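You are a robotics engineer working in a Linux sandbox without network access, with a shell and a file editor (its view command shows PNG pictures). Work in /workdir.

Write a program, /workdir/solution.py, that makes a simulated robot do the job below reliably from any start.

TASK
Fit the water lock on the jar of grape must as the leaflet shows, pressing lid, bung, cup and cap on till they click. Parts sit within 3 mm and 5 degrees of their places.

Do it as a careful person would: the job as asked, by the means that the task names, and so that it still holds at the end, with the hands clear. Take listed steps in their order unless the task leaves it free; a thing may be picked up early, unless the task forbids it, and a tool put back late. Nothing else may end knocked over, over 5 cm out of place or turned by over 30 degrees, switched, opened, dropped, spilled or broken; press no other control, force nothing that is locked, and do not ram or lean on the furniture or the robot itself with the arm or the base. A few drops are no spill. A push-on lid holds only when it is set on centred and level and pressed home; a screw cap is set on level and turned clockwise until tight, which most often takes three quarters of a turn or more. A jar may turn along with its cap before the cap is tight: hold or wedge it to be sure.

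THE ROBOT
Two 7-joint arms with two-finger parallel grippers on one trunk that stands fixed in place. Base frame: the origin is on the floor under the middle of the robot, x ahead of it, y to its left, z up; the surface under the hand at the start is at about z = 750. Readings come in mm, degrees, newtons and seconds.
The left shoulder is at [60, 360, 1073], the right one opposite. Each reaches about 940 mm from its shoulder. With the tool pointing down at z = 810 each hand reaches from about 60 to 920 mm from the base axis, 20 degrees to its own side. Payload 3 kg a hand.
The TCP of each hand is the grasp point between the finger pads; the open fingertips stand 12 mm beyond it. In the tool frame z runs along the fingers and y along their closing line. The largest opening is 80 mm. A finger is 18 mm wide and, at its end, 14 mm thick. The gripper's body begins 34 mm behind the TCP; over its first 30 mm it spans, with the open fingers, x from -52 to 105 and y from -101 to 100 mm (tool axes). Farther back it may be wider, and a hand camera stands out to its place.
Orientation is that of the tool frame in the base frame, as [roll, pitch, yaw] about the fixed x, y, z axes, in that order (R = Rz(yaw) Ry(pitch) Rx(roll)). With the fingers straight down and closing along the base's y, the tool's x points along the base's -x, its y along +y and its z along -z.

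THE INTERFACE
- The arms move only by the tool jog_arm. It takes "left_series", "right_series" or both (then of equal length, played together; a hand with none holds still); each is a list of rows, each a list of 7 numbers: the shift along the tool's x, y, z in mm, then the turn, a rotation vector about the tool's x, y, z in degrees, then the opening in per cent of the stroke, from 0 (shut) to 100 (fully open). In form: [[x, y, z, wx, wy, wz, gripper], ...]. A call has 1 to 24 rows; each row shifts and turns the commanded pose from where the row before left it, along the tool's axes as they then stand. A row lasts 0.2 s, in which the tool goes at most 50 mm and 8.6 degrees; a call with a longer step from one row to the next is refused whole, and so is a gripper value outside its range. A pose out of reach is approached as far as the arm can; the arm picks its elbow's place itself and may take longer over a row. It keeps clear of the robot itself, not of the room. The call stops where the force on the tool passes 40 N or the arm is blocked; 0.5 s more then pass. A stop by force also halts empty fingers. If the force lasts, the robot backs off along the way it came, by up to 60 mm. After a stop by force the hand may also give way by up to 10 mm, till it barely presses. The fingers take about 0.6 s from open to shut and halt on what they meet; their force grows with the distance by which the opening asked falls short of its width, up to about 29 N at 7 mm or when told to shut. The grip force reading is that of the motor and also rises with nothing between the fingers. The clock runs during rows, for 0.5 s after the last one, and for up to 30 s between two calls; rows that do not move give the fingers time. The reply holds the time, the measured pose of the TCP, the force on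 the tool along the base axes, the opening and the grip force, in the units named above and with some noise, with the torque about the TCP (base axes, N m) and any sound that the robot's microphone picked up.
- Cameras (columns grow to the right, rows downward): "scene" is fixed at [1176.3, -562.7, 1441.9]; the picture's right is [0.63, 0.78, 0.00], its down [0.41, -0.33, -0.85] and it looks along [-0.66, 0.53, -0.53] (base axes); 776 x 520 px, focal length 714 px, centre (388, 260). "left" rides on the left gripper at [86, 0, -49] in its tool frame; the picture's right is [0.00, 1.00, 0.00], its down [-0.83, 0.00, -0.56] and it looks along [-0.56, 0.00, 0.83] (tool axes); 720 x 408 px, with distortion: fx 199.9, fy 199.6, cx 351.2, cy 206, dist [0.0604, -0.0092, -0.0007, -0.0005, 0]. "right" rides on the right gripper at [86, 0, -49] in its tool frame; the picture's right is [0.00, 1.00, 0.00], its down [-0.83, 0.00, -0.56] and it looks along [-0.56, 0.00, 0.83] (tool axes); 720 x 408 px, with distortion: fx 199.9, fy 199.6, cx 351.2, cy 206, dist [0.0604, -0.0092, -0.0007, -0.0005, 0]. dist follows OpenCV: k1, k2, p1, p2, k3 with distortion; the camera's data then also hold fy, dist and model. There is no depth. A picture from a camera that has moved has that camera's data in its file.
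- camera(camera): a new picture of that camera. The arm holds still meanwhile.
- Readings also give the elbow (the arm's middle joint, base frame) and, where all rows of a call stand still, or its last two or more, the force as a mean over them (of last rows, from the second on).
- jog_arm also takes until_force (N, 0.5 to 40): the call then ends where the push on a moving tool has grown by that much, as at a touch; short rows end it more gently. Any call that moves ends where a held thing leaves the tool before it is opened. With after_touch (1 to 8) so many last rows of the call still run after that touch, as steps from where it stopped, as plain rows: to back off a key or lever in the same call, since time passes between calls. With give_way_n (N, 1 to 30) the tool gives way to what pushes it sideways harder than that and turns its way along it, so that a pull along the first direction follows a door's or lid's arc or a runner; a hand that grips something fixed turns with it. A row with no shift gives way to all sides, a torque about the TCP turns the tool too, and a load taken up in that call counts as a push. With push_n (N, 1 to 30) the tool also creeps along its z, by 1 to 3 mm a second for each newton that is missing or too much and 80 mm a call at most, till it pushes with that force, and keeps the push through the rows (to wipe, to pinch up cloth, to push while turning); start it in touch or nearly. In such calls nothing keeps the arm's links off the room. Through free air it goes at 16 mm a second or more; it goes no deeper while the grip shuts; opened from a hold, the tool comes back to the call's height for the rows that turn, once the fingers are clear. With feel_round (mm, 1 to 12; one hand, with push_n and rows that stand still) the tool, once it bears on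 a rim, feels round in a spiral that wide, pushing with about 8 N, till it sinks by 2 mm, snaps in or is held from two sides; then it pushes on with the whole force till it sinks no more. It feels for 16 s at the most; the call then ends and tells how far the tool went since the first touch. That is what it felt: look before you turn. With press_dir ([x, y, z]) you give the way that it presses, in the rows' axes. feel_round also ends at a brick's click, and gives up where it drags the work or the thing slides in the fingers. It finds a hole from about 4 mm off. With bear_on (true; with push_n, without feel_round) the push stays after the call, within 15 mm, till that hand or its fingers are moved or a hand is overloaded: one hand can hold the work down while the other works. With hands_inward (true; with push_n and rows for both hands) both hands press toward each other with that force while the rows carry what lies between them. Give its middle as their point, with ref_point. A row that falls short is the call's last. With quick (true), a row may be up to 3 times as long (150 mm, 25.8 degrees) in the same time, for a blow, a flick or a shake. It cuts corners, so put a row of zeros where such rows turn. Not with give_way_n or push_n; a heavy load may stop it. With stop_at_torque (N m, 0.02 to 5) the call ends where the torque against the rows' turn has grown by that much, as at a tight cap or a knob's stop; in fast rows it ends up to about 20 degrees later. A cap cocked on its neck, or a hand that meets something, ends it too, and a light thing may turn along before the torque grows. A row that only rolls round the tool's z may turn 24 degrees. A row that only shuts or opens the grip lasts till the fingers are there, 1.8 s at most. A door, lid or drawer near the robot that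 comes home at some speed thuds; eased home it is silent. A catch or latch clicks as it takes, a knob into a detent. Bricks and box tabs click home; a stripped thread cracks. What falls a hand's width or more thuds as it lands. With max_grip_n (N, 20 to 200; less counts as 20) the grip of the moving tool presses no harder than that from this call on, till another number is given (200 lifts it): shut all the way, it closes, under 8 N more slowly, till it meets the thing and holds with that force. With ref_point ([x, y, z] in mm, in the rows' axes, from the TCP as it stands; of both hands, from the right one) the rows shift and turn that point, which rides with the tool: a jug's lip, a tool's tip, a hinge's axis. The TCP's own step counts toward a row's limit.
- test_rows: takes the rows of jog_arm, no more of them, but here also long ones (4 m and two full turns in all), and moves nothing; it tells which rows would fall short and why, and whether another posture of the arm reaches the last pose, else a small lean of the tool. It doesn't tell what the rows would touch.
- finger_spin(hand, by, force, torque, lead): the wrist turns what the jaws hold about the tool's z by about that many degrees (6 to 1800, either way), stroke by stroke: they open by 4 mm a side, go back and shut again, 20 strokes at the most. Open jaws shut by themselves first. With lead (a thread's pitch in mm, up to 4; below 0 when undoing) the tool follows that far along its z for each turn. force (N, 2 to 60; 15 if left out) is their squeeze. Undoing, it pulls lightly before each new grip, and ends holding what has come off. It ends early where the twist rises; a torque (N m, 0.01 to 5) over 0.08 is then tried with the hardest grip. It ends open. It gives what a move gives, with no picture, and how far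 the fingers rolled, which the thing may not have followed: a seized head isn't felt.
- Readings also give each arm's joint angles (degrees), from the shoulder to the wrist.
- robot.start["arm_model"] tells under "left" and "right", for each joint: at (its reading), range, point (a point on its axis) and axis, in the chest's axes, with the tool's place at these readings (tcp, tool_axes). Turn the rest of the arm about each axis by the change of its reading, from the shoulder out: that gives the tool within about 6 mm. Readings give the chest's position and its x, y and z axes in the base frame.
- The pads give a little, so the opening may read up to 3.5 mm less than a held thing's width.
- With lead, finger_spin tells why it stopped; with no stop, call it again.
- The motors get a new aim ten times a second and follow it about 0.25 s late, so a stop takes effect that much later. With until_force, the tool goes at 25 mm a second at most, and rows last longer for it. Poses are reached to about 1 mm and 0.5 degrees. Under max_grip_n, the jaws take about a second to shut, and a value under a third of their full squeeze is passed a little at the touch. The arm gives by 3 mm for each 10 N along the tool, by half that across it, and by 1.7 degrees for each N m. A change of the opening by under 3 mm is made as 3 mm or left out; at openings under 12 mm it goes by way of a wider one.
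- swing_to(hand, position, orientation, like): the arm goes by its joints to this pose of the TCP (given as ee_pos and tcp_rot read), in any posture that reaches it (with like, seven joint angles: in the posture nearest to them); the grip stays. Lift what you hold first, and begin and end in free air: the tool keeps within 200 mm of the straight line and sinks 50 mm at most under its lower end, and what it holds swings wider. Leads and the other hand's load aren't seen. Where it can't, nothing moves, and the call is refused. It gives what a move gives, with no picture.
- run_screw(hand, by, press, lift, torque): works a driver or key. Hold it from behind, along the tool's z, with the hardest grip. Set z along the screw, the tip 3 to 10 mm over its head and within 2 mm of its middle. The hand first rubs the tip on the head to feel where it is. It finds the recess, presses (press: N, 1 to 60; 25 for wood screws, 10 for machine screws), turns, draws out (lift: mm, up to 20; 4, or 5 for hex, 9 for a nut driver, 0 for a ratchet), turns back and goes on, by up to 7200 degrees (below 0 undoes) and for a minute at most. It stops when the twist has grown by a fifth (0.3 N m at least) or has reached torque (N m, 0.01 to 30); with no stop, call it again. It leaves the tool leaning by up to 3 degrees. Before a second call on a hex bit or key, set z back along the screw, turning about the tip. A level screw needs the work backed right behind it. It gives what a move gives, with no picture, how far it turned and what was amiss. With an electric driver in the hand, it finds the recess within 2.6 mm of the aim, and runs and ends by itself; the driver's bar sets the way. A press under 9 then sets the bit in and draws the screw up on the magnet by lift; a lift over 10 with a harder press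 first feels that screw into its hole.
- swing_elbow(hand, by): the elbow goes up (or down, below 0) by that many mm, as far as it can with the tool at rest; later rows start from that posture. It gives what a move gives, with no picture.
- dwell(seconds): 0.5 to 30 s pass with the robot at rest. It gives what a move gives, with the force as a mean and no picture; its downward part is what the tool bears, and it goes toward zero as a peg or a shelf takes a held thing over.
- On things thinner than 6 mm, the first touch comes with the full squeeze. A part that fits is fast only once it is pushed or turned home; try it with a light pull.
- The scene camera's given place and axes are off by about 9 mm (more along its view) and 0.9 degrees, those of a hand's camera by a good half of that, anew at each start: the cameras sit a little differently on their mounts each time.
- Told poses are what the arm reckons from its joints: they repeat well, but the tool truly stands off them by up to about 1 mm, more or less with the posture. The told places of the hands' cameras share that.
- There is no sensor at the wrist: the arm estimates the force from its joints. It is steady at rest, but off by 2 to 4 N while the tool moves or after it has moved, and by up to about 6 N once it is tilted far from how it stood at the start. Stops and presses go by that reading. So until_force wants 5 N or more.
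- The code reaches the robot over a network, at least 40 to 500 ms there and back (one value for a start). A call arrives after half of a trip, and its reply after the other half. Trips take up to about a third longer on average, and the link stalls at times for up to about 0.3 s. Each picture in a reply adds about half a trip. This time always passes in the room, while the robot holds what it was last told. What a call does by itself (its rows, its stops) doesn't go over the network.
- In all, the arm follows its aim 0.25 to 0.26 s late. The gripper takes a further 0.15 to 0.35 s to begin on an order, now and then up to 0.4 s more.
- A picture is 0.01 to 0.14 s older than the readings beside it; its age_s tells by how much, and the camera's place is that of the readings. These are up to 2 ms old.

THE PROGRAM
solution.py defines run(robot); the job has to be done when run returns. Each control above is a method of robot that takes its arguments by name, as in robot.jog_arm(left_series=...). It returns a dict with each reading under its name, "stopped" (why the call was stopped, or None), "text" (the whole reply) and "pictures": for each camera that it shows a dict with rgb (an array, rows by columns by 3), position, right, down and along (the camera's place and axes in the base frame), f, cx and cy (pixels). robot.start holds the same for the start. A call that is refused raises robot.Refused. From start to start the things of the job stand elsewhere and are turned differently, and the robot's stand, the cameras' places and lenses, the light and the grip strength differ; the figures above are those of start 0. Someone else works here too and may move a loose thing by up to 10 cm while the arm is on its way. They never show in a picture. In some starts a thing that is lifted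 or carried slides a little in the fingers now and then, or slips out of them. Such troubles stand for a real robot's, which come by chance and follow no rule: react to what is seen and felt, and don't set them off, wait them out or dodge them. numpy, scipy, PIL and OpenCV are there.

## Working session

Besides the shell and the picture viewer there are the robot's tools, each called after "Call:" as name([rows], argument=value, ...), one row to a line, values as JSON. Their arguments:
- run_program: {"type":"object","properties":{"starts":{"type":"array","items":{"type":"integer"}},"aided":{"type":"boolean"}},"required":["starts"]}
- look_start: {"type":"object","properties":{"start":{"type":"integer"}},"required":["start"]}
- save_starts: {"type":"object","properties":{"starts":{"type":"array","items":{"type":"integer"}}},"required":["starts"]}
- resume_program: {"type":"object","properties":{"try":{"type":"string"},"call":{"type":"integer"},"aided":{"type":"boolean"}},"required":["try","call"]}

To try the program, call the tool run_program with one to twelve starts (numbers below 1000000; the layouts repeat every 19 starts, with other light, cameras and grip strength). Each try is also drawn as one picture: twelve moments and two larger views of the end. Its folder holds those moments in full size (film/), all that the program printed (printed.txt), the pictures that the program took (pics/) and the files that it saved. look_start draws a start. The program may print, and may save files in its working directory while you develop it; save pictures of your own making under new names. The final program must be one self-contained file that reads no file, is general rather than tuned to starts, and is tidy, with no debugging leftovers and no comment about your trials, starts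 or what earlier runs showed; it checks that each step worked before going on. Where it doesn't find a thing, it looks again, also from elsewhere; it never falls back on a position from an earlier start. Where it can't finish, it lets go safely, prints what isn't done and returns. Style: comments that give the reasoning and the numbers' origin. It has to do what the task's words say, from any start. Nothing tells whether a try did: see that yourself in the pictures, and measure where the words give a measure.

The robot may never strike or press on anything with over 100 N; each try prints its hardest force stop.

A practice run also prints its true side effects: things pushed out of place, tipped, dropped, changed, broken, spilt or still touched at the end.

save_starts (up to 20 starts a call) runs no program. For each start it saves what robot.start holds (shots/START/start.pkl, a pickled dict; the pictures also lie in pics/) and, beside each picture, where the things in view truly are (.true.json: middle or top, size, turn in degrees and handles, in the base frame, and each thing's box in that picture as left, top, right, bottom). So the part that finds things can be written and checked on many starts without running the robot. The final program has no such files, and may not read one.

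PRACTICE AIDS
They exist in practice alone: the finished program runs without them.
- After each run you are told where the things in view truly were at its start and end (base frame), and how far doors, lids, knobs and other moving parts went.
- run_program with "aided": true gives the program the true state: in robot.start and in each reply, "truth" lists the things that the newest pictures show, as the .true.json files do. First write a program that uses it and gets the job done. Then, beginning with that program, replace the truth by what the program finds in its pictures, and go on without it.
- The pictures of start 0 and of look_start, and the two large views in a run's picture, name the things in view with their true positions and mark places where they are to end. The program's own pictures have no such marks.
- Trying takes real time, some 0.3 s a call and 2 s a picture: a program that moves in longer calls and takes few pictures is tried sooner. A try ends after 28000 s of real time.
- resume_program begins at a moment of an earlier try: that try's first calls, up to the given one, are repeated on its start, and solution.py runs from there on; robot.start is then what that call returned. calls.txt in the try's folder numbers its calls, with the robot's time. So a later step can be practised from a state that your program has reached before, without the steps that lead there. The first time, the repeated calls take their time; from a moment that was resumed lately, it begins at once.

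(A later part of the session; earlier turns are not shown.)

```bash
cd /workdir/dev; cat -n p8.py | sed -n 1,370p
```

```text
     1	# ------------------------------------------------------------------------------------- the job
     2	
     3	# Nothing on the table stands higher than the leaflet, so the survey keeps over this roof.
     4	ROOF = Block("roof", shift([700, 0, TABLE]), [(500, 275), (-500, 275), (-500, 0), (500, 0)], 2400)
     5	# Survey views for the left hand, as the eye's place from the jar and the tool's yaw; the right
     6	# hand's are mirrored.  They go round the jar, so that nothing stays behind it.
     7	SURVEY = (((-150, 100, 1140), 0), ((-10, 240, 1130), -80), ((120, 70, 1140), -160))
     8	# Close looks at the stack, as (mm toward the robot, mm up) from a part's top.  The bell shows only
     9	# through the cup's mouth, so it needs the steep ones.
    10	CLOSE_EYES, STEEP_EYES = ((80, 110), (110, 150)), ((45, 122), (60, 160))
    11	BELL_RISE = 30.0             # the bell is let go at most this far over its seat
    12	
    13	
    14	def flat_ways(name):
    15	    """The ways to put a part down: standing, or lying with its top toward the robot, as that is
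    16	    the easiest to take for seating.  The cup can't stand on its stem."""
    17	    ways = [] if name == "cup" else [np.eye(4)]
    18	    if name in LYING:
    19	        ways += [turn(Z, yaw) @ turn(Y, LYING[name][0]) for yaw in (180, 135, 225, 90, 270)]
    20	    return [Round(name, T) for T in ways]
    21	
    22	
    23	class Job:
    24	    def __init__(self, robot):
    25	        self.driver = Driver(robot)
    26	        self.lenses = {hand: Lens() for hand in HANDS}
    27	        self.first = {name: View(picture, Lens()) for name, picture in robot.start["pictures"].items()}
    28	        self.mounts = {hand: inv(self.first[hand].told) @ self.driver.tool(hand) for hand in HANDS}
    29	        self.things = {}                         # each thing by its name, as last seen
    30	        self.home = []                           # the parts that are fitted
    31	        self.views = []                          # the newest survey
    32	        self.origin = None                       # the held part as it lay
    33	        self.taken = None                        # the same as it was taken, in the tool frame
    34	        self.hand = HANDS[0]                     # the hand that worked last
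    35	        self.unchecked = ORDER[1:]               # later parts that may have to be moved first
    36	        self.setbacks = 0                        # troubles with the part whose turn it is
    37	        self.touches = self.retakes = 0          # how often it was touched up, or taken off again
    38	        self.attempts = 0                        # how often the present grasp was brought to the seat
    39	
    40	    # -- what is where
    41	    @property
    42	    def next(self):
    43	        return ORDER[len(self.home)]
    44	
    45	    def around(self, *left_out):
    46	        return [thing for name, thing in self.things.items() if name not in left_out]
    47	
    48	    def seat(self, name, rise=0.0):
    49	        return Round(name, moved(self.things["jar"].T, (SEAT[name] + rise) * Z))
    50	
    51	    def goal(self, name):
    52	        """How far the hand has to bring a part."""
    53	        return self.seat(name, BELL_RISE if name == "bell" else 0)
    54	
    55	    def stack(self, turn_of=None):
    56	        """The jar and what is fixed on it, now or at a part's turn; the bell is loose."""
    57	        below = ORDER[:ORDER.index(turn_of)] if turn_of else self.home
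    58	        return [self.things["jar"]] + [self.seat(name) for name in below if name != "bell"]
    59	
    60	    def entry(self, name):
    61	        """How far over its seat the part is when its foot is level with the stack's top."""
    62	        return max(thing.top[2] for thing in self.stack()) - self.seat(name).T[2, 3]
    63	
    64	    def keep_stack(self, guess):
    65	        jar, top = guess.things[0], guess.things[-1]
    66	        self.things["jar"] = jar.at(shift([*top.middle[:2], jar.T[2, 3]]))
    67	        self.things.update({name: self.seat(name) for name in self.home})
    68	
    69	    # -- looking
    70	    def look(self, hand):
    71	        view = View(self.driver.call("camera", camera=hand)["pictures"][hand], self.lenses[hand],
    72	                    gap=self.driver.gap(hand))
    73	        view.tool = view.told @ self.mounts[hand]
    74	        return view
    75	
    76	    def look_from(self, hand, eyes, target, yaw, things):
    77	        """A picture of the target from the first of the eyes that the arm reaches with ease."""
    78	        driver = self.driver
    79	        yaws, tilts = (a.ravel() for a in np.meshgrid(np.arange(-180, 180, 20), np.arange(-50, 41, 10)))
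    80	        for eye in eyes:
    81	            tools = tool_down(yaw + yaws, tilts)
    82	            tools[:, :3, 3] = eye - tools[:, :3, :3] @ CAMERA_AT
    83	            # The picture is freest a little above its middle, away from the fingers.
    84	            off = angle_between(unit(target - eye) @ tools[:, :3, :3], CAMERA_ALONG + [0.15, 0, 0.1])
    85	            fit_for_it = (off < 25) & (driver.hand_room(hand, tools, things, driver.OPEN) > 10)
    86	            if fit_for_it.any():
    87	                q, cost = driver.postures(hand, tools[fit_for_it], things)
    88	                cost += (off[fit_for_it] / 20) ** 2 + np.abs(yaws[fit_for_it]) / 40
    89	                if cost.min() < 6:
    90	                    with contextlib.suppress(NoWay):
    91	                        driver.bring(hand, q[cost.argmin()], things)
    92	                        driver.jaws(hand, driver.OPEN)
    93	                        return [self.look(hand)]
    94	        return []
    95	
    96	    def look_down_on(self, top, eyes):
    97	        """Two close pictures of a place on the stack from different sides.  The eyes are given
    98	        as (mm toward the robot, mm up) from it, in the order of preference."""
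    99	        views = []
   100	        for hand, yaw in itertools.product((self.hand, other(self.hand)), (0, -70)):
   101	            yaw *= SIDE[hand]
   102	            if len(views) < 2 and self.driver.load[hand] is None:
   103	                places = [top + turn(Z, yaw)[:3, :3] @ [-back, 0, up] for back, up in eyes]
   104	                views += self.look_from(hand, places, top, yaw, self.around())
   105	        return views
   106	
   107	    def survey(self, centre):
   108	        driver, views = self.driver, []
   109	        for hand in HANDS:
   110	            if driver.hand_room(hand, driver.tool(hand), [ROOF], driver.OPEN, driver.load[hand]) < 10:
   111	                driver.park(hand, self.around())
   112	        for hand in HANDS:
   113	            if driver.load[hand] is None:
   114	                mirror = np.array([1, SIDE[hand], 1])
   115	                for eye, yaw in SURVEY:
   116	                    eyes = [centre + eye * mirror - back * X for back in (0, 50, 100, 150)]
   117	                    views += self.look_from(hand, eyes, centre + mirror * [0, 60, TABLE],
   118	                                            SIDE[hand] * yaw, [ROOF])
   119	        for lens in self.lenses.values():
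   120	            own = [view.table_colour() for view in views if view.lens is lens]
   121	            if lens.table_colour is None and own:
   122	                lens.table_colour = np.median(own, 0)
   123	        return views
   124	
   125	    def take_stock(self):
   126	        """Find everything afresh; for what is missing, look again from further to the sides."""
   127	        jar = self.things.get("jar") or find_jar(list(self.first.values()), False)
   128	        centre = AHEAD if jar is None else jar.middle * [1, 1, 0]
   129	        loose = ORDER[len(self.home):]
   130	        for aside in (0, 250, -250, 500, -500):
   131	            views = self.survey(centre + aside * Y)
   132	            if aside == 0:
   133	                self.things, self.views = {}, []
   134	            self.views += views
   135	            if "board" not in self.things:
   136	                self.find_fixtures(self.views)
   137	            if "board" in self.things:
   138	                self.find_loose([name for name in loose if name not in self.things], views,
   139	                                centre + aside * Y)
   140	                if aside == 0 and self.next not in self.things:
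   141	                    self.inspect(self.seat(self.next), FOUND[self.next], views)
   142	                # The long search is kept for the part whose turn it is.
   143	                if self.next in self.things:
   144	                    return
   145	        raise Trouble(f"the {self.next if 'board' in self.things else 'jar'} was not found")
   146	
   147	    def find_jar_again(self):
   148	        """While one hand is full, the other's pictures are too few to find more than the jar."""
   149	        views = self.survey(self.things["jar"].middle * [1, 1, 0])
   150	        jar = views and find_jar(views, "lid" in self.home)
   151	        if not jar:
   152	            raise Trouble("the jar was not found")
   153	        self.things["jar"] = jar
   154	        self.fit_fixtures(self.things["board"], [], views, (12, 9, 6, 4, 3, 2))
   155	
   156	    def fit_fixtures(self, board, guesses, views, reaches):
   157	        """The jar and the board are large and plain: they set the cameras right for all the rest."""
   158	        stack = Guess(self.stack(), (10, 10, 0.4), 0.15)
   159	        board = Guess([board], (10, 10, 0.3), (0.1, 0.1, 3))
   160	        fit([stack, board] + guesses, views, self.around("jar", "board", "holder", *ORDER),
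   161	            reaches, calibrate=True)
   162	        self.keep_stack(stack)
   163	        self.things["board"] = board.things[0]
   164	
   165	    def find_fixtures(self, views):
   166	        jar = find_jar(views, "lid" in self.home)
   167	        board = jar and find_board(views, [jar], jar.middle)
   168	        if not board:
   169	            return
   170	        self.things["jar"] = jar
   171	        self.fit_fixtures(board, [], views, (12, 9, 6, 4, 3, 2))
   172	        tall = self.stack()
   173	        leaflet = find_leaflet(views, tall, jar.middle)
   174	        if leaflet:
   175	            guess = Guess([leaflet], (8, 8, 0.5), (0.3, 0.3, 3))
   176	            fit([guess], views, tall, (6, 4, 3, 2))
   177	            self.things["leaflet"] = guess.things[0]
   178	        holder = find_holder(views, self.around("board"), self.things["board"])
   179	        if holder:
   180	            self.things["holder"] = holder
   181	
   182	    def find_loose(self, names, views, centre):
   183	        if not views:
   184	            return
   185	        tall, board = self.stack() + self.around("jar", "board", "holder", *ORDER), self.things["board"]
   186	        parts = [find_part(name, views, tall, centre) for name in names]
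   187	        guesses = [Guess([at_rest(part, board)], (3, 3, 1), (2, 2, 4)) for part in parts if part]
   188	        self.fit_fixtures(board, guesses, views, (3, 2, 1.5))
   189	        for part in (guess.things[0] for guess in guesses):
   190	            self.things[part.name] = at_rest(right_way_round(part, views, tall), board)
   191	        if "bell" in names and "bell" in self.things:
   192	            self.look_into_bell()
   193	
   194	    def look_into_bell(self):
   195	        """The survey may have seen neither end of a lying bell, so one is looked into from close by."""
   196	        bell, others = self.things["bell"], self.around("bell", "board")
   197	        if abs(bell.axis[2]) >= 0.5:
   198	            return
   199	        ends = sorted((bell.axis, -bell.axis), key=lambda end: end[0])
   200	        hands = sorted(HANDS, key=lambda hand: -SIDE[hand] * bell.middle[1])
   201	        for end, hand in itertools.product(ends, hands):
   202	            mouth = bell.middle + end * bell.height / 2
   203	            eyes = [bell.middle + far * unit(end + up * Z) for up in (1, 1.5) for far in (180, 240, 320)]
   204	            eyes = [eye for eye in eyes
   205	                    if not any(thing.hides(eye, mouth[None], bell.radius + 2)[0] for thing in others)]
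   206	            if views := self.look_from(hand, eyes, bell.middle, 0, self.around()):
   207	                newest, _ = track([bell], views, others, (2, 2, 4))
   208	                if newest.agreement > FOUND["bell"] and end_for_end(newest.things[0], views, others):
   209	                    bell = right_way_round(newest.things[0], views, others)
   210	                    self.things["bell"] = at_rest(bell, self.things["board"])
   211	                    return
   212	
   213	    # -- planning
   214	    def takes(self, part, grips, things):
   215	        return [hold for hand in HANDS for hold in holds(self.driver, hand, part, grips, things)]
   216	
   217	    def direct_carries(self, part):
   218	        """Ways to take the part as it lies and to seat it with the same grasp when its turn has
   219	        come, the best first."""
   220	        name, stack = part.name, self.stack(part.name)
   221	        things = stack + self.around("jar", *ORDER[:ORDER.index(name) + 1])
   222	        grips = seating_grips(name, self.goal(name), stack)
   223	        return carries(self.driver, self.takes(part, grips, things), grips, self.goal(name), things)
   224	
   225	    def free_places(self, part, ways):
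   226	        """Poses in which the part could rest on bare ground with room all round, the best first."""
   227	        board, jar = self.things["board"], self.things["jar"]
   228	        spots = np.array([jar.middle * [1, 1, 0] + [x, y, BOARD - 4]
   229	                          for x in range(-300, 151, 25) for y in range(-400, 401, 25)])
   230	        size = np.hypot(part.radius, part.height / 2)
   231	        rims = spots[:, None] + ring(size + 12, 0)
   232	        on_board = (board.distance(rims) < 0).all(1)
   233	        spots[:, 2] = np.where(on_board, BOARD, TABLE)
   234	        others = self.around(part.name, "board")
   235	        patches = spots[:, None] + disc(size + 12, 0)
   236	        bare = np.where(on_board, *(votes(ground, self.views, self.stack(), patches).mean(1)
   237	                                    for ground in ("board", "table")))
   238	        room = np.min([thing.distance(spots + 20 * Z) - (50 if thing.middle[2] > 800 else 0)
   239	                       for thing in others], 0)
   240	        cost = (2 * want(room, size + 15, size + 70) + np.abs(spots[:, 0] - 580) / 150
   241	                + np.linalg.norm(spots - part.middle, axis=1) / 300)
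   242	        cost[(bare < 0.6) | (~on_board & (board.distance(spots + 4 * Z) < size + 25))] = np.inf
   243	        for _ in range(4):
   244	            if np.isfinite(cost.min()):
   245	                spot = spots[cost.argmin()]
   246	                cost[np.linalg.norm(spots - spot, axis=1) < 80] = np.inf
   247	                for way in ways:
   248	                    yield way.at(moved(way.T, [*(spot - way.middle)[:2], spot[2] - way.lowest()]))
   249	
   250	    def better_place(self, part, takes, grips, cost_now):
   251	        """(take, leave, place) that moves the part to where it is easier to take; else None."""
   252	        best = None
   253	        for place in itertools.islice(self.free_places(part, flat_ways(part.name)), 14):
   254	            moves = carries(self.driver, takes, grips, place, self.around(part.name))
   255	            then = moves and self.direct_carries(place)
   256	            # A second handling has to be worth its own risk.
   257	            if then and max(moves[0][0], then[0][0]) + 1.5 < cost_now:
   258	                cost_now, best = max(moves[0][0], then[0][0]) + 1.5, (*moves[0][1:], place)
   259	                if cost_now < min(take.cost for take in takes) + 3:
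   260	                    break
   261	        return best
   262	
   263	    # -- taking and leaving
   264	    def measure_loose(self, name, hand, views):
   265	        """Fit a loose part to one more close picture; it may have been moved since the last."""
   266	        views.append(self.look(hand))
   267	        newest, every = track([self.things[name]], views, self.around(name, "board"), (2, 2, 4))
   268	        if newest.agreement < 0.7 * FOUND[name] or np.linalg.norm(newest.change[:3]) > 12:
   269	            raise Trouble(f"the {name} is not where it was seen")
   270	        self.things[name] = at_rest(every.things[0], self.things["board"])
   271	        return every.things[0].middle
   272	
   273	    def take(self, name, hold):
   274	        driver, hand, views = self.driver, hold.hand, []
   275	        grip = inv(self.things[name].T) @ hold.tool
   276	        self.hand = hand
   277	        driver.bring(hand, hold.above, self.around())
   278	        driver.jaws(hand, hold.opening)
   279	        for height in (22, 0):
   280	            self.measure_loose(name, hand, views)
   281	            if driver.line(hand, moved(self.things[name].T @ grip, height * Z), 5, until_force=8):
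   282	                raise Trouble(f"the fingers met something on their way to the {name}")
   283	        driver.settle(hand, self.things[name].T @ grip)
   284	        middle = self.measure_loose(name, hand, views)
   285	        driver.jaws(hand, 0)
   286	        self.check_grip(hand, name)
   287	        # The part counts as where this camera saw it, so the camera's error drops out when it aims.
   288	        part = self.origin = self.things.pop(name)
   289	        self.note_load(hand, part.at(moved(part.T, middle - part.middle)))
   290	        self.lift(hand)
   291	        self.measure_held(hand, first=True)
   292	
   293	    def note_load(self, hand, part):
   294	        """The jaws have shut on a part; they draw its axis into the plane midway between them."""
   295	        T = inv(self.driver.tool(hand)) @ part.T
   296	        axis, band = unit(T[:3, 2] * [1, 0, 1]), np.clip(inv(T)[2, 3], *BAND[part.name][1:3])
   297	        foot = (T[:3, 3] + band * T[:3, 2]) * [1, 0, 1] - band * axis
   298	        self.taken = part.at(pose(np.column_stack([np.cross(Y, axis), Y, axis]), foot))
   299	        self.hand, self.driver.load[hand], self.attempts = hand, self.taken, 0
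   300	
   301	    def lift(self, hand):
   302	        """Go straight up.  A part that sticks is let go, as the jar would come up with it."""
   303	        driver = self.driver
   304	        up = moved(driver.tool(hand), APPROACH * Z)
   305	        stopped = driver.line(hand, up, 5, until_force=10)       # the jar weighs about 13 N
   306	        if stopped and driver.load[hand]:
   307	            name = driver.load[hand].name
   308	            self.let_go(hand)
   309	            raise Trouble(f"the lift of the {name} {stopped}")
   310	
   311	    def check_grip(self, hand, name):
   312	        if not self.driver.grips(hand, name):
   313	            self.driver.load[hand] = None
   314	            raise Trouble(f"the jaws read {self.driver.gap(hand):.0f} mm: they don't hold the {name}")
   315	
   316	    def measure_held(self, hand, first=False, least=0.5):
   317	        """Take a picture and fit the held part to it; gives the picture."""
   318	        driver, name = self.driver, self.taken.name
   319	        driver.jaws(hand, 0)
   320	        self.check_grip(hand, name)
   321	        view = self.look(hand)
   322	        guess, slid = fit_in_hand(self.taken, view, first)
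   323	        if guess.agreement < least * FOUND[name]:
   324	            raise Trouble(f"the {name} is not seen as it should be in the hand")
   325	        driver.load[hand] = guess.things[0]
   326	        if first or slid:
   327	            self.taken = guess.things[0]
   328	        view.load = guess.seen_in(view)
   329	        return view
   330	
   331	    def leaves(self, hand, goal):
   332	        """How the hand can bring the part to the goal as it now holds it: one hold, or none."""
   333	        grip = Grips(inv(self.driver.load[hand].T)[None], np.zeros(1), np.zeros(1))
   334	        # The last 3 mm are left to the touch.
   335	        return holds(self.driver, hand, goal.at(moved(goal.T, 3 * Z)), grip, self.around())
   336	
   337	    def tool_for(self, hand, goal, like):
   338	        """The tool pose that puts the held part at the goal, rolled as near to a pose as can be."""
   339	        tools = goal.T @ turn(Z, np.arange(0, 360, 0.5)) @ inv(self.driver.load[hand].T)
   340	        return tools[np.sum(tools[:, :3, :3] * like[:3, :3], (1, 2)).argmax()]
   341	
   342	    def let_go(self, hand):
   343	        driver = self.driver
   344	        part, driver.load[hand] = driver.load[hand], None
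   345	        self.things[part.name] = part.at(driver.tool(hand) @ part.T)
   346	        driver.jaws(hand, 2 * BAND[part.name][0] + 9)
   347	        driver.line(hand, moved(driver.tool(hand), APPROACH * Z), 12)
   348	
   349	    def put_down(self, place, hold):
   350	        driver, hand = self.driver, hold.hand
   351	        driver.bring(hand, hold.above, self.around())
   352	        self.measure_held(hand, least=0)         # however it is held, the touch tells when it is down
   353	        tool = self.tool_for(hand, place, hold.tool)
   354	        if not driver.line(hand, moved(tool, 10 * Z), 12, until_force=8):
   355	            driver.line(hand, moved(tool, -1 * Z), 1.5, until_force=5)
   356	        self.let_go(hand)
   357	
   358	    def set_aside(self, hand):
   359	        """Put what the hand holds on a free place, or else back where it was taken."""
   360	        part = self.driver.load[hand]
   361	        places = self.free_places(part.at(self.driver.tool(hand) @ part.T), flat_ways(part.name))
   362	        for place in itertools.chain(places, [self.origin]):
   363	            for hold in self.leaves(hand, place):
   364	                return self.put_down(place, hold)
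   365	        raise Trouble(f"there is no place to put the {part.name} down")
   366	
   367	    def relocate(self, name, ways):
   368	        """Move a part that is hard to take and seat by these ways; tells whether it was moved."""
   369	        part, cost = self.things[name], ways[0][0] if ways else np.inf
   370	        if cost < 4.5:
```

```bash
cd /workdir/dev; cat -n p8.py | sed -n 370,710p
```

```text
   370	        if cost < 4.5:
   371	            return False
   372	        grips = all_grips(name)
   373	        takes = self.takes(part, grips, self.around(name))
   374	        move = takes and self.better_place(part, takes, grips, cost)
   375	        if not move:
   376	            return False
   377	        print(f"Moving the {name} to a better place.")
   378	        self.take(name, move[0])
   379	        self.put_down(move[2], move[1])
   380	        self.take_stock()
   381	        return True
   382	
   383	    def prepare(self, name):
   384	        """Before the stack grows and is in the arms' way, see to a part that will be hard to take,
   385	        or that teeters on the board's edge and would roll away at a jolt."""
   386	        part = self.things.get(name)
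   387	        if part:
   388	            unsafe = teeters(part, self.things["board"])
   389	            self.relocate(name, [] if unsafe else self.direct_carries(part))
   390	
   391	    def turn_over(self, name):
   392	        """So near the table one hand can't turn a part over: it takes it and passes it to the other."""
   393	        grips = all_grips(name)
   394	        grips = some(grips, np.abs(grips.leans) >= 150)
   395	        takes = self.takes(self.things[name], grips, self.around(name))
   396	        if not takes:
   397	            raise Trouble(f"no hand can take the {name}, which lies upside down")
   398	        print(f"Turning the {name} over.")
   399	        hold = min(takes, key=lambda hold: hold.cost)
   400	        self.take(name, hold)
   401	        self.hand_over(hold.hand, other(hold.hand))
   402	
   403	    def hand_over(self, giver, taker):
   404	        """The taker comes at the part's top, with its jaws crosswise to the giver's."""
   405	        driver, things, name = self.driver, self.around(), self.taken.name
   406	        grips = seating_grips(name, self.goal(name), self.stack())
   407	        grip = grips.poses[np.where(grips.leans == 0, grips.costs, np.inf).argmin()]
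   408	        offer, ready, grip = meeting(driver, giver, grip, things)
   409	        driver.bring(giver, offer, things)
   410	        driver.travel(taker, ready, things)
   411	        wide = 2 * BAND[name][0] + 20
   412	        driver.jaws(taker, wide)
   413	        self.measure_held(giver)
   414	        part = driver.load[giver].at(driver.tool(giver) @ driver.load[giver].T)
   415	        driver.settle(taker, part.T @ grip @ shift(-30 * Z))
   416	        if not driver.line(taker, part.T @ grip, 3, until_force=8):
   417	            driver.jaws(taker, 0)
   418	        empty = taker
   419	        if driver.grips(taker, name):
   420	            self.note_load(taker, part)
   421	            empty, driver.load[giver] = giver, None
   422	        driver.jaws(empty, wide)
   423	        driver.line(empty, driver.tool(empty) @ shift(-STAND_OFF * Z), 12)
   424	        if empty == taker:
   425	            raise Trouble(f"the {taker} hand did not get hold of the {name}")
   426	        self.measure_held(taker, first=True)
   427	
   428	    def fetch(self, name):
   429	        """Take the part so that it can be seated, or else move it to where that can be done."""
   430	        if self.things[name].axis[2] < -0.8:
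   431	            return self.turn_over(name)
   432	        ways = self.direct_carries(self.things[name])
   433	        if self.relocate(name, ways):
   434	            return
   435	        if not ways:
   436	            raise Trouble(f"no hand can take the {name} where it lies")
   437	        # After two setbacks with the best grasp, the next best are tried.
   438	        ways = [way for way in ways if way[0] < ways[0][0] + 2]
   439	        self.take(name, ways[self.setbacks // 2 % len(ways)][1])
   440	
   441	    # -- fitting
   442	    def reaches(self, hand, tool):
   443	        """Whether the hand can go straight to a pose nearby, clear of everything."""
   444	        driver = self.driver
   445	        way = blend(driver.tool(hand), tool, 4)
   446	        _, cost = driver.follow(hand, driver.joints(hand)[None], way[:, None], self.around())
   447	        room = driver.hand_room(hand, way, self.around(), driver.gap(hand), driver.load[hand])
   448	        return np.isfinite(cost[0]) and room.min() > 6
   449	
   450	    def aim(self, name, hold):
   451	        """Measure the held part and the stack in the same pictures, so that the camera's own
   452	        error drops out; ends just over the stack, and gives the tool pose for the part at home."""
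   453	        driver, hand, views = self.driver, hold.hand, []
   454	        driver.bring(hand, hold.above, self.around())
   455	        above, entry = driver.tool(hand), self.entry(name)
   456	
   457	        def look_at(tool, least):
   458	            driver.settle(hand, tool, 1.0)
   459	            views.append(self.measure_held(hand))
   460	            newest, every = track(self.stack(), views, [], 0.15)
   461	            if newest.agreement > 0.35:
   462	                self.keep_stack(every)
   463	            elif newest.agreement > least or newest.seen < 25:
   464	                views.pop()
   465	            else:
   466	                self.find_jar_again()
   467	                raise Trouble("the jar was not where it had been seen")
   468	
   469	        # The first picture has to show the stack well.  With the fingers down, the part hides less
   470	        # of it from further over the jar; a hand that leans far sees more of it from further back.
   471	        toward = -unit(above[:3, :3] @ CAMERA_AT * [1, 1, 0])
   472	        steps = (45, 25) if angle_between(above[:3, 2], -Z) < 45 else (-70, -35)
   473	        look_at(next((T for T in (moved(above, by * toward) for by in steps)
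   474	                      if self.reaches(hand, T)), above), 0.35)
   475	        # From very close, the clear cup's faint edges often fit poorly; such a picture is left out.
   476	        for rise in (25, 7):
   477	            look_at(self.tool_for(hand, self.seat(name, entry + rise), hold.tool), 0.15)
   478	        tool = self.tool_for(hand, self.seat(name), hold.tool)
   479	        driver.settle(hand, moved(tool, (entry + 3) * Z))
   480	        return tool
   481	
   482	    def press_till_click(self, hand):
   483	        """The parts click at 16 to 24 N; the push is raised only as far as needed."""
   484	        for newtons in (16, 24, 30):
   485	            if self.driver.clicks < 1:
   486	                self.driver.press(hand, newtons, 8)
   487	
   488	    def press_home(self, name, hold):
   489	        driver, hand = self.driver, hold.hand
   490	        tool = self.aim(name, hold)
   491	
   492	        def height():
   493	            return (driver.tool(hand) - tool)[2, 3]
   494	
   495	        driver.clicks = 0
   496	        if not driver.line(hand, moved(tool, -7 * Z), 2, until_force=6) and not driver.clicks:
   497	            raise Trouble(f"the {name} met nothing on its way down")
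   498	        # A part that has gone in is first felt on its catch, some 3 mm over its seat.  One that
   499	        # only grazes the rim's bevel slides in under a plain push.  That is tried first, since
   500	        # feeling round with a part that is already in would lever the stack apart.
   501	        if height() > 6:
   502	            driver.press(hand, 12, 8)
   503	        if height() > max(6, self.entry(name) - 8) and driver.clicks < 1:
   504	            driver.press(hand, 16, 6, feel_round=4)
   505	            if height() > self.entry(name) - 3.5 and driver.clicks < 1:
   506	                raise Trouble(f"the {name} stayed on the rim")
   507	        self.press_till_click(hand)
   508	        self.let_go(hand)
   509	
   510	    def drop_in(self, name, hold):
   511	        """The cup is too narrow for the fingers beside the bell, so they let go just over its rim."""
   512	        driver, hand = self.driver, hold.hand
   513	        tool = self.aim(name, hold)
   514	        fingers = finger_balls(driver.gap(hand))
   515	        lowest = (apply(tool, fingers[:, :3])[:, 2] - fingers[:, 3]).min()
   516	        rim = self.seat("cup").top[2]
   517	        tool = moved(tool, max(0, rim + 2 - lowest) * Z)
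   518	        if driver.line(hand, tool, 3, until_force=5):
   519	            raise Trouble("the bell met something on its way into the cup")
   520	        driver.settle(hand, tool, 0.25)
   521	        self.let_go(hand)
   522	        self.things[name] = self.seat(name)
   523	
   524	    def fit_held(self, hand):
   525	        name = self.driver.load[hand].name
   526	        leaves = self.leaves(hand, self.goal(name))
   527	        self.attempts += 1
   528	        if not leaves or self.attempts > 2:
   529	            self.set_aside(hand)
   530	            raise Trouble(f"the {name} was put down to be taken afresh")
   531	        (self.drop_in if name == "bell" else self.press_home)(name, leaves[0])
   532	
   533	    # -- checking and finishing
   534	    def offset(self, part):
   535	        """How far a part is from its seat: aside (mm), up (mm), and its tilt (degrees)."""
   536	        off = part.middle - self.seat(part.name).middle
   537	        return np.linalg.norm(off[:2]), off[2], angle_between(part.axis, Z)
   538	
   539	    def inspect(self, part, least, survey=()):
   540	        """Measure a part that should be on the stack, in two close pictures.  If less than this
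   541	        share of its outline is met there, it is looked for all over the stack."""
   542	        name = part.name
   543	        self.things[name] = part
   544	        views = self.look_down_on(part.top, STEEP_EYES if name == "bell" else CLOSE_EYES)
   545	        del self.things[name]
   546	        if not views:
   547	            raise Trouble(f"no hand can look at the {name}")
   548	        stack = Guess(self.stack(), (3, 3, 2), 0.15)
   549	        # Of the bell only the top is seen, which tells little about its tilt.
   550	        guess = Guess([part], 3, 0.5 if name == "bell" else 3)
   551	        fit([stack, guess], views, reaches=(8, 6, 4, 3, 2, 1.5))
   552	        if guess.agreement > least:
   553	            self.keep_stack(stack)
   554	            part = guess.things[0]
   555	            # The other parts click only the right way up; the bell's shading has to show it.
   556	            self.things[name] = right_way_round(part, views, []) if name == "bell" else part
   557	        elif part := find_perched(name, [*views, *survey], self.stack()):
   558	            # A bell that leans in the cup is dealt with as if it stood upright under its top.
   559	            upright = name == "bell" and part.top[2] < self.seat("cup").top[2]
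   560	            self.things[name] = part.at(shift(part.top - part.height * Z)) if upright else part
   561	
   562	    def touch_top(self, part, gap, aside):
   563	        """Set the fingertips on a part's top, fingers down and with the TCP so far aside along
   564	        the closing line; gives the hand."""
   565	        driver, things = self.driver, self.around()
   566	        tools = moved(tool_down(np.arange(-180, 180, 20), 0), part.top) @ shift([0, aside, -FINGER_TIP])
   567	        options = []
   568	        for hand in HANDS:
   569	            q, cost = driver.postures(hand, tools, things)
   570	            above, worst = driver.follow(hand, q, [moved(tools, APPROACH * Z)], things)
   571	            # The hand that looked at the part shares its camera's error, so it is preferred.
   572	            cost = np.maximum(cost, worst) + 3 * (hand != self.hand)
   573	            options.append((cost.min(), hand, above[cost.argmin()], tools[cost.argmin()]))
   574	        cost, hand, above, tool = min(options, key=lambda option: option[0])
   575	        if not np.isfinite(cost):
   576	            raise Trouble(f"no hand reaches the {part.name}'s top")
   577	        driver.bring(hand, above, things)
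   578	        driver.jaws(hand, gap)
   579	        driver.settle(hand, moved(tool, 18 * Z))
   580	        if not driver.line(hand, moved(tool, -5 * Z), 2, until_force=5):
   581	            raise Trouble(f"the fingers did not meet the {part.name}")
   582	        if driver.tool(hand)[2, 3] - tool[2, 3] > 6:
   583	            raise Trouble(f"the fingers met something over the {part.name}")
   584	        return hand
   585	
   586	    def press_from_above(self, part):
   587	        """Let go, a part is free to centre itself; the fingertips span its top's rim."""
   588	        hand = self.touch_top(part, 2 * BAND[part.name][0] - 20, 0)
   589	        self.press_till_click(hand)
   590	        self.lift(hand)
   591	        if self.driver.clicks > 0:
   592	            self.things[part.name] = self.seat(part.name)
   593	
   594	    def nudge(self, bell):
   595	        """Drag the bell to the middle by its top with one finger, the other staying outside the cup."""
   596	        driver, gap = self.driver, 40
   597	        off = (bell.middle - self.seat("bell").middle) * [1, 1, 0]
   598	        hand = self.touch_top(bell, gap, gap / 2 + 7)
   599	        # After a touch the hand barely presses; 1.2 mm further down it bears with about 4 N.
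   600	        down = moved(driver.tool(hand), -1.2 * Z)
   601	        driver.line(hand, down)
   602	        driver.line(hand, moved(down, -off), 0.7)
   603	        self.lift(hand)
   604	        self.things["bell"] = bell.at(moved(bell.T, -off / 2))
   605	
   606	    def finish(self, name):
   607	        """Look at a part that is on the stack: it is home, or gets a touch, or is taken again."""
   608	        self.inspect(self.things[name], 0.7 * FOUND[name])
   609	        if name not in self.things:
   610	            raise Trouble(f"the {name} is not seen where it was left")
   611	        part = self.things[name]
   612	        aside, rise, tilt = self.offset(part)
   613	        if name == "bell":
   614	            # Of the 3 mm allowed, some are kept for the error in measuring, which is about 0.5 mm.
   615	            in_cup = -6 < rise < 4 and tilt < 90
   616	            home = in_cup and aside < (1.6 if self.touches < 4 else 2.3)
   617	            mend = self.nudge if in_cup else None
   618	        else:
   619	            # A part that has clicked is centred; the lid hides the jar's rim that it is compared with.
   620	            centred = aside < (8 if name == "lid" else 3)
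   621	            home = self.driver.clicks > 0 and centred and abs(rise) < 3 and tilt < 5
   622	            mend = self.press_from_above if aside < 4 and tilt < 12 else None
   623	        if home:
   624	            if name == "lid":
   625	                self.things["jar"] = Round("jar", moved(self.things["jar"].T, (
   626	                    part.middle - self.seat(name).middle) * [1, 1, 0]))
   627	            self.home.append(name)
   628	            self.things[name] = self.seat(name)
   629	            self.setbacks = self.touches = self.retakes = self.driver.clicks = 0
   630	            print(f"The {name} is fitted.")
   631	        elif mend and self.touches < (6 if name == "bell" else 3):
   632	            self.touches += 1
   633	            mend(part)
   634	        elif self.retakes < 2:
   635	            self.touches, self.retakes = 0, self.retakes + 1
   636	            self.fetch(name)
   637	        else:
   638	            raise Trouble(f"the {name} is on the stack but does not go home")
   639	
   640	    # -- the whole
   641	    def step(self):
   642	        driver, name = self.driver, self.next
   643	        busy = [hand for hand in HANDS if driver.load[hand]]
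   644	        if busy and driver.load[busy[0]].name != name:
   645	            self.set_aside(busy[0])
   646	            self.take_stock()
   647	        elif busy:
   648	            self.fit_held(busy[0])
   649	        elif name not in self.things:
   650	            self.take_stock()
   651	        elif self.unchecked:
   652	            self.prepare(self.unchecked[0])
   653	            self.unchecked, self.setbacks = self.unchecked[1:], 0
   654	        elif self.offset(self.things[name])[0] < 12:
   655	            self.finish(name)
   656	        else:
   657	            self.fetch(name)
   658	
   659	    def back_off(self):
   660	        """After a trouble: let go of what was not properly taken, and draw a low hand straight up."""
   661	        driver = self.driver
   662	        for hand in HANDS:
   663	            if driver.load[hand] and not driver.grips(hand, driver.load[hand].name):
   664	                driver.load[hand] = None
   665	            if driver.tool(hand)[2, 3] < 1060:
   666	                if driver.load[hand] is None and driver.asked[hand] == 0 and driver.gap(hand) > 5:
   667	                    driver.jaws(hand, driver.gap(hand) + 16)
   668	                self.lift(hand)
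   669	
   670	    def run(self):
   671	        lost, troubles = False, []
   672	        for _ in range(70):
   673	            try:
   674	                if lost:
   675	                    self.back_off()
   676	                    if not any(self.driver.load.values()):
   677	                        self.take_stock()
   678	                lost = False
   679	                self.step()
   680	            except (Trouble, ValueError) as trouble:     # a fit to a useless picture may not solve
   681	                print(f"Trouble: {trouble}.")
   682	                troubles.append(str(trouble))
   683	                lost, self.setbacks = True, self.setbacks + 1
   684	            hopeless = len(troubles) > 12 or (len(troubles) > 3 and len(set(troubles[-4:])) == 1)
   685	            if hopeless or self.home == ORDER:
   686	                break
   687	        self.wind_up(lost)
   688	
   689	    def wind_up(self, lost):
   690	        """Leave nothing in the hands and the hands clear, and say what is not done."""
   691	        driver = self.driver
   692	        for hand in HANDS:
   693	            try:
   694	                if lost:
   695	                    self.back_off()
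   696	                if driver.load[hand]:
   697	                    self.set_aside(hand)
   698	                driver.park(hand, self.around() if "board" in self.things else [ROOF])
   699	            except Trouble as trouble:
   700	                print(f"Trouble: {trouble}.")
   701	            lost = False
   702	        left = ORDER[len(self.home):]
   703	        print("Not done: " + ", ".join(left) + " not fitted." if left else "The water lock is fitted.")
   704	
   705	
   706	def run(robot):
   707	    Job(robot).run()
```

```bash
cd /workdir/dev; cat p4.py; cat t_close.py; ls ../runs/031_start238; cat ../runs/031_start238/printed.txt
```

```text
# -------------------------------------------------------------------------------------- motion


class Trouble(Exception):
    """A step did not go as planned; the text says what was seen or felt."""


class NoWay(Trouble):
    """A move was not begun: no clear way was found, or the robot refused it."""


class Balls:
    """An obstacle made of balls: the arm that is not at work."""
    name = "other arm"

    def __init__(self, centres, radii):
        self.centres, self.radii = centres, radii

    def distance(self, points):
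        squares = (np.sum(points ** 2, -1)[..., None] - 2 * points @ self.centres.T
                   + np.sum(self.centres ** 2, -1))
        return (np.sqrt(squares.clip(0)) - self.radii).min(-1)


class Driver:
    """Moves the arms and keeps the newest readings."""
    OPEN = 80.0
    # Elbow up and the hand high beside its own shoulder, out of the other arm's way.
    PARKED = np.array([-14.0, -18, 0, 122, 0, 76, -14])

    def __init__(self, robot):
        self.robot, self.now = robot, robot.start
        self.arms = {hand: Arm(hand, robot.start) for hand in HANDS}
        self.asked = {hand: min(self.gap(hand), self.OPEN) for hand in HANDS}
        self.load = dict.fromkeys(HANDS)         # the held part, posed in the tool frame
        self.clicks = 0

    # -- readings
    def tool(self, hand):
        rotation = Rotation.from_euler("xyz", self.now[hand + "_tcp_rot"], degrees=True)
        return pose(rotation.as_matrix(), self.now[hand + "_ee_pos"])

    def joints(self, hand):
        return np.array(self.now[hand + "_joint angles"])

    def gap(self, hand):
        return self.now[hand + "_finger_gap"]

    def grips(self, hand, name):
        """Whether the jaws are shut on a part: the pads give by 1 mm, soft parts by up to 8 more."""
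        return self.asked[hand] == 0 and -11 < self.gap(hand) - 2 * BAND[name][0] < 2.5

    def call(self, control, **arguments):
        """Use one of the robot's controls, and keep its readings and what it heard."""
        try:
            reply = getattr(self.robot, control)(**arguments)
        except self.robot.Refused as refusal:
            raise NoWay(f"{control} was refused: {refusal}") from None
        if "left_ee_pos" in reply:
            self.now = reply
        # A part snaps as it goes home and pops if it comes out again.
        heard = "".join(line for line in reply["text"].splitlines() if line.startswith("heard"))
        self.clicks += heard.count("snap") - heard.count("pop")
        return reply

    # -- what is free
    def idle_arm(self, hand, parked=False):
        q = self.PARKED if parked else self.joints(other(hand))
        T, centres, radii = self.arms[other(hand)].balls(q[None])
        gripper = np.array([(0, y, z, 55) for y in (-60, 0, 60) for z in (-20, -80, -140)]
                           + [(85, 0, -60, 40), (0, 0, -200, 55), (0, 0, -250, 55)], float)
        return Balls(np.vstack([centres[0], apply(T[0], gripper[:, :3])]),
                     np.r_[radii, gripper[:, 3]] + 15)

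    @staticmethod
    def hand_room(hand, tools, things, gap, load=None):
        """Clearance of the hand, and of what it holds, at these tool poses."""
        balls = [hand_balls(hand), finger_balls(gap)]
        if load is not None:
            balls.append(load.balls())
            balls[-1][:, :3] = apply(load.T, balls[-1][:, :3])
        balls = np.vstack(balls)
        return clearance(apply(tools, balls[:, :3]), balls[:, 3], things)

    def link_room(self, hand, q, things):
        """Clearance of the arm's links, less 8 mm as the arm picks its own elbow place."""
        _, centres, radii = self.arms[hand].balls(q)
        return clearance(centres, radii + 8, things)

    def postures(self, hand, goals, things):
        """The easiest clear posture for each tool pose, and its cost (inf where there is none)."""
        arm = self.arms[hand]
        swivels = (0, -45, 45, 80)
        seeds = np.vstack([arm.seeds(goals, swivel) for swivel in swivels])
        q, met = arm.solve(np.tile(goals, (len(swivels), 1, 1)), seeds, 30, 0.15)
        cost = self.posture_cost(hand, q, met, things) + 0.3 * np.abs(q[:, 2]) / 45
        q, cost = q.reshape(len(swivels), -1, 7), cost.reshape(len(swivels), -1)
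        best, each = cost.argmin(0), np.arange(len(goals))
        return q[best, each], cost[best, each]

    def posture_cost(self, hand, q, met, things):
        room = self.link_room(hand, q, things + [self.idle_arm(hand, parked=True)])
        cost = self.arms[hand].strain(q) + np.clip(1 - room / 25, 0, 1)
        # Under 40 degrees of bend the elbow is near its stretched, singular posture.
        return np.where(met & (room > 0) & (q[:, 3] > 40), cost, np.inf)

    def follow(self, hand, q, waypoints, things):
        """Postures after straight moves through batches of tool poses, and the worst cost."""
        worst = np.zeros(len(q))
        for goals in waypoints:
            q, met = self.arms[hand].solve(goals, q, 8)
            worst = np.maximum(worst, self.posture_cost(hand, q, met, things))
        return q, worst

    # -- moves
    def jog(self, hand, rows, **options):
        for first in range(0, len(rows), 24):
            series = {hand + "_series": [[float(v) for v in row] for row in rows[first:first + 24]]}
            stopped = self.call("jog_arm", **series, **options)["stopped"]
            if stopped:
                return stopped
        return None

    def still(self, hand, count):
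        return [[0, 0, 0, 0, 0, 0, self.asked[hand] / self.OPEN * 100]] * count

    def line(self, hand, goal, step=25.0, **options):
        """Go straight to a tool pose in rows of so many mm; gives why it stopped, if it did."""
        here = self.tool(hand)
        mm, degrees = gap_between(here, goal)
        way = np.concatenate([here[None], blend(here, goal, int(max(mm / step, degrees / 5)) + 1)])
        steps = inv(way[:-1]) @ way[1:]
        turns = Rotation.from_matrix(steps[:, :3, :3]).as_rotvec(degrees=True)
        opening = self.still(hand, 1)[0][6]
        return self.jog(hand, [[*s[:3, 3], *w, opening] for s, w in zip(steps, turns)], **options)

    def settle(self, hand, goal, within=0.35):
        """Go to a tool pose in free air and work off what the joints' friction leaves over."""
        for _ in range(4):
            mm, degrees = gap_between(self.tool(hand), goal)
            if mm < within and degrees < 0.4:
                return
            if self.line(hand, goal):
                break
        if gap_between(self.tool(hand), goal)[0] > 2.5:
            raise Trouble(f"the {hand} hand did not reach its pose")

    def jaws(self, hand, gap):
        self.asked[hand] = min(gap, self.OPEN)
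        self.jog(hand, self.still(hand, 1))
        self.jog(hand, self.still(hand, 1))      # the pads spring back, and the reading with them

    def press(self, hand, newtons, rows, **options):
        """Push straight down with a force while so many rows pass."""
        down = (-Z @ self.tool(hand)[:3, :3]).tolist()
        self.jog(hand, self.still(hand, rows), push_n=newtons, press_dir=down, **options)

    def way_room(self, hand, corners, things):
        """Clearances along a way that runs straight in the joints from corner to corner."""
        q = np.vstack([np.linspace(a, b, int(np.abs(b - a).max() / 1.5) + 2)
                       for a, b in zip(corners, corners[1:])])
        things = things + [self.idle_arm(hand)]
        tools = self.arms[hand].forward(q)[0]
        return np.minimum(self.link_room(hand, q, things),
                          self.hand_room(hand, tools, things, self.gap(hand), self.load[hand]))

    def find_way(self, hand, goal, things):
        """Corners of a clear way to a posture: straight, else over raised or random ones."""
        arm, here = self.arms[hand], self.joints(hand)
        random = np.random.default_rng(0)

        def raised(q, by):
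            T = arm.forward(q[None])[0][0]
            inward = unit((arm.shoulder - T[:3, 3]) * [1, 1, 0])
            return arm.solve(moved(T, by * (Z + 0.2 * inward))[None], q)[0][0]

        def ways():
            yield []
            for a, b in ((0, 60), (60, 0), (130, 0), (0, 130), (130, 60), (60, 130), (220, 60),
                         (60, 220), (250, 250)):
                yield [raised(q, by) for q, by in ((here, a), (goal, b)) if by]
            for _ in range(60):
                a, b = (raised(q, random.uniform(0, 250)) for q in (here, goal))
                middle = (a + b) / 2 + random.normal(0, 15, 7) - [0, 15, 0, 0, 0, 0, 0]
                yield [a, np.clip(middle, arm.low + 10, arm.high - 10), b]

        best, best_score = None, -np.inf
        for between in ways():
            corners = [here] + between + [goal]
            room = self.way_room(hand, corners, things)
            # Wanted: 25 mm all the way, but no more than the ends have close to the ends.
            ramp = 2.0 * np.arange(len(room)) - 2
            wanted = np.minimum(25, np.minimum(room[0] + ramp, room[-1] + ramp[::-1]))
            score = (room - wanted).min()
            if score >= 0:
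                return corners
            if score > best_score and room.min() >= min(6, room[0] - 1, room[-1] - 1):
                best, best_score = corners, score
        if best is None:
            raise NoWay(f"the {hand} arm has no clear way")
        return best

    def travel(self, hand, goal, things):
        """Swing the arm to a posture through free air."""
        corners = self.find_way(hand, goal, things)
        for a, b in zip(corners, corners[1:]):
            # Short legs keep each swing close to the way that was checked.
            legs = int((np.abs(b - a) / [35, 35, 45, 35, 60, 45, 100]).max()) + 1
            for q in np.linspace(a, b, legs + 1)[1:]:
                T = self.arms[hand].forward(q[None])[0][0]
                stopped = self.call("swing_to", hand=hand, position=T[:3, 3].tolist(),
                                    orientation=roll_pitch_yaw(T), like=q.tolist())["stopped"]
                if stopped:
                    raise Trouble(f"a swing {stopped}")

    def park(self, hand, things):
        if np.abs(self.joints(hand) - self.PARKED).max() > 6:
            self.travel(hand, self.PARKED, things)

    def bring(self, hand, goal, things):
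        """Park the other arm, then swing this one to a posture."""
        self.park(other(hand), things)
        self.travel(hand, goal, things)


from t_fit import *
import pickle
def thing(n,T): return board_at(T) if n=='board' else leaflet_at(T) if n=='leaflet' else Round(n,T)
def view(L,v):
    p=L['pics'][v['n']]; l=Lens(); l.error=v['error']; l.table_colour=v['cast']
    V=View({**p,'rgb':cv2.imdecode(p['rgb'],1)},l,v['tool'],v['gap']); V.drift=v['drift']; return V
def shown(f,V): return [thing(n,V.tool@T if g['held'] else T) for g in f['guesses'] for n,T in g['things']]
def load(run): return pickle.load(open(glob.glob(f'/workdir/runs/*{run}')[-1]+'/rec2.pkl','rb'))
if __name__=='__main__':
    L=load(sys.argv[1]); F=L['fits']; ims=[]
    for name in sys.argv[2:]:
        A=[f for f in F if f['who']=='aim' and len(f['guesses'])==2 and f['guesses'][1]['things'][0][0]==name][-1]
        I=[f for f in F if f['who']=='inspect' and f['guesses'][1]['things'][0][0]==name][-1]
        for f,vs in ((A,[A['views'][0],A['views'][-1]]),(I,I['views'][:1])):
            for v in vs:
                V=view(L,v); T=shown(f,V); foc=T[-1]
                if f is A: foc=foc.at(moved(foc.T,-15*Z))
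                ims.append(draw(V,T,foc,half=80 if f is A else 50,zoom=2.8 if f is A else 4.48))
    mont(ims,3)
calls.txt
film
film.png
pics
printed.txt
rec2.pkl
solution.py
The lid is fitted.
The bung is fitted.
The cup is fitted.
The bell is fitted.
Trouble: the cap is on the stack but does not go home.
Trouble: the cap is on the stack but does not go home.
Trouble: the cap is on the stack but does not go home.
Trouble: the cap is on the stack but does not go home.
Not done: cap not fitted.
```

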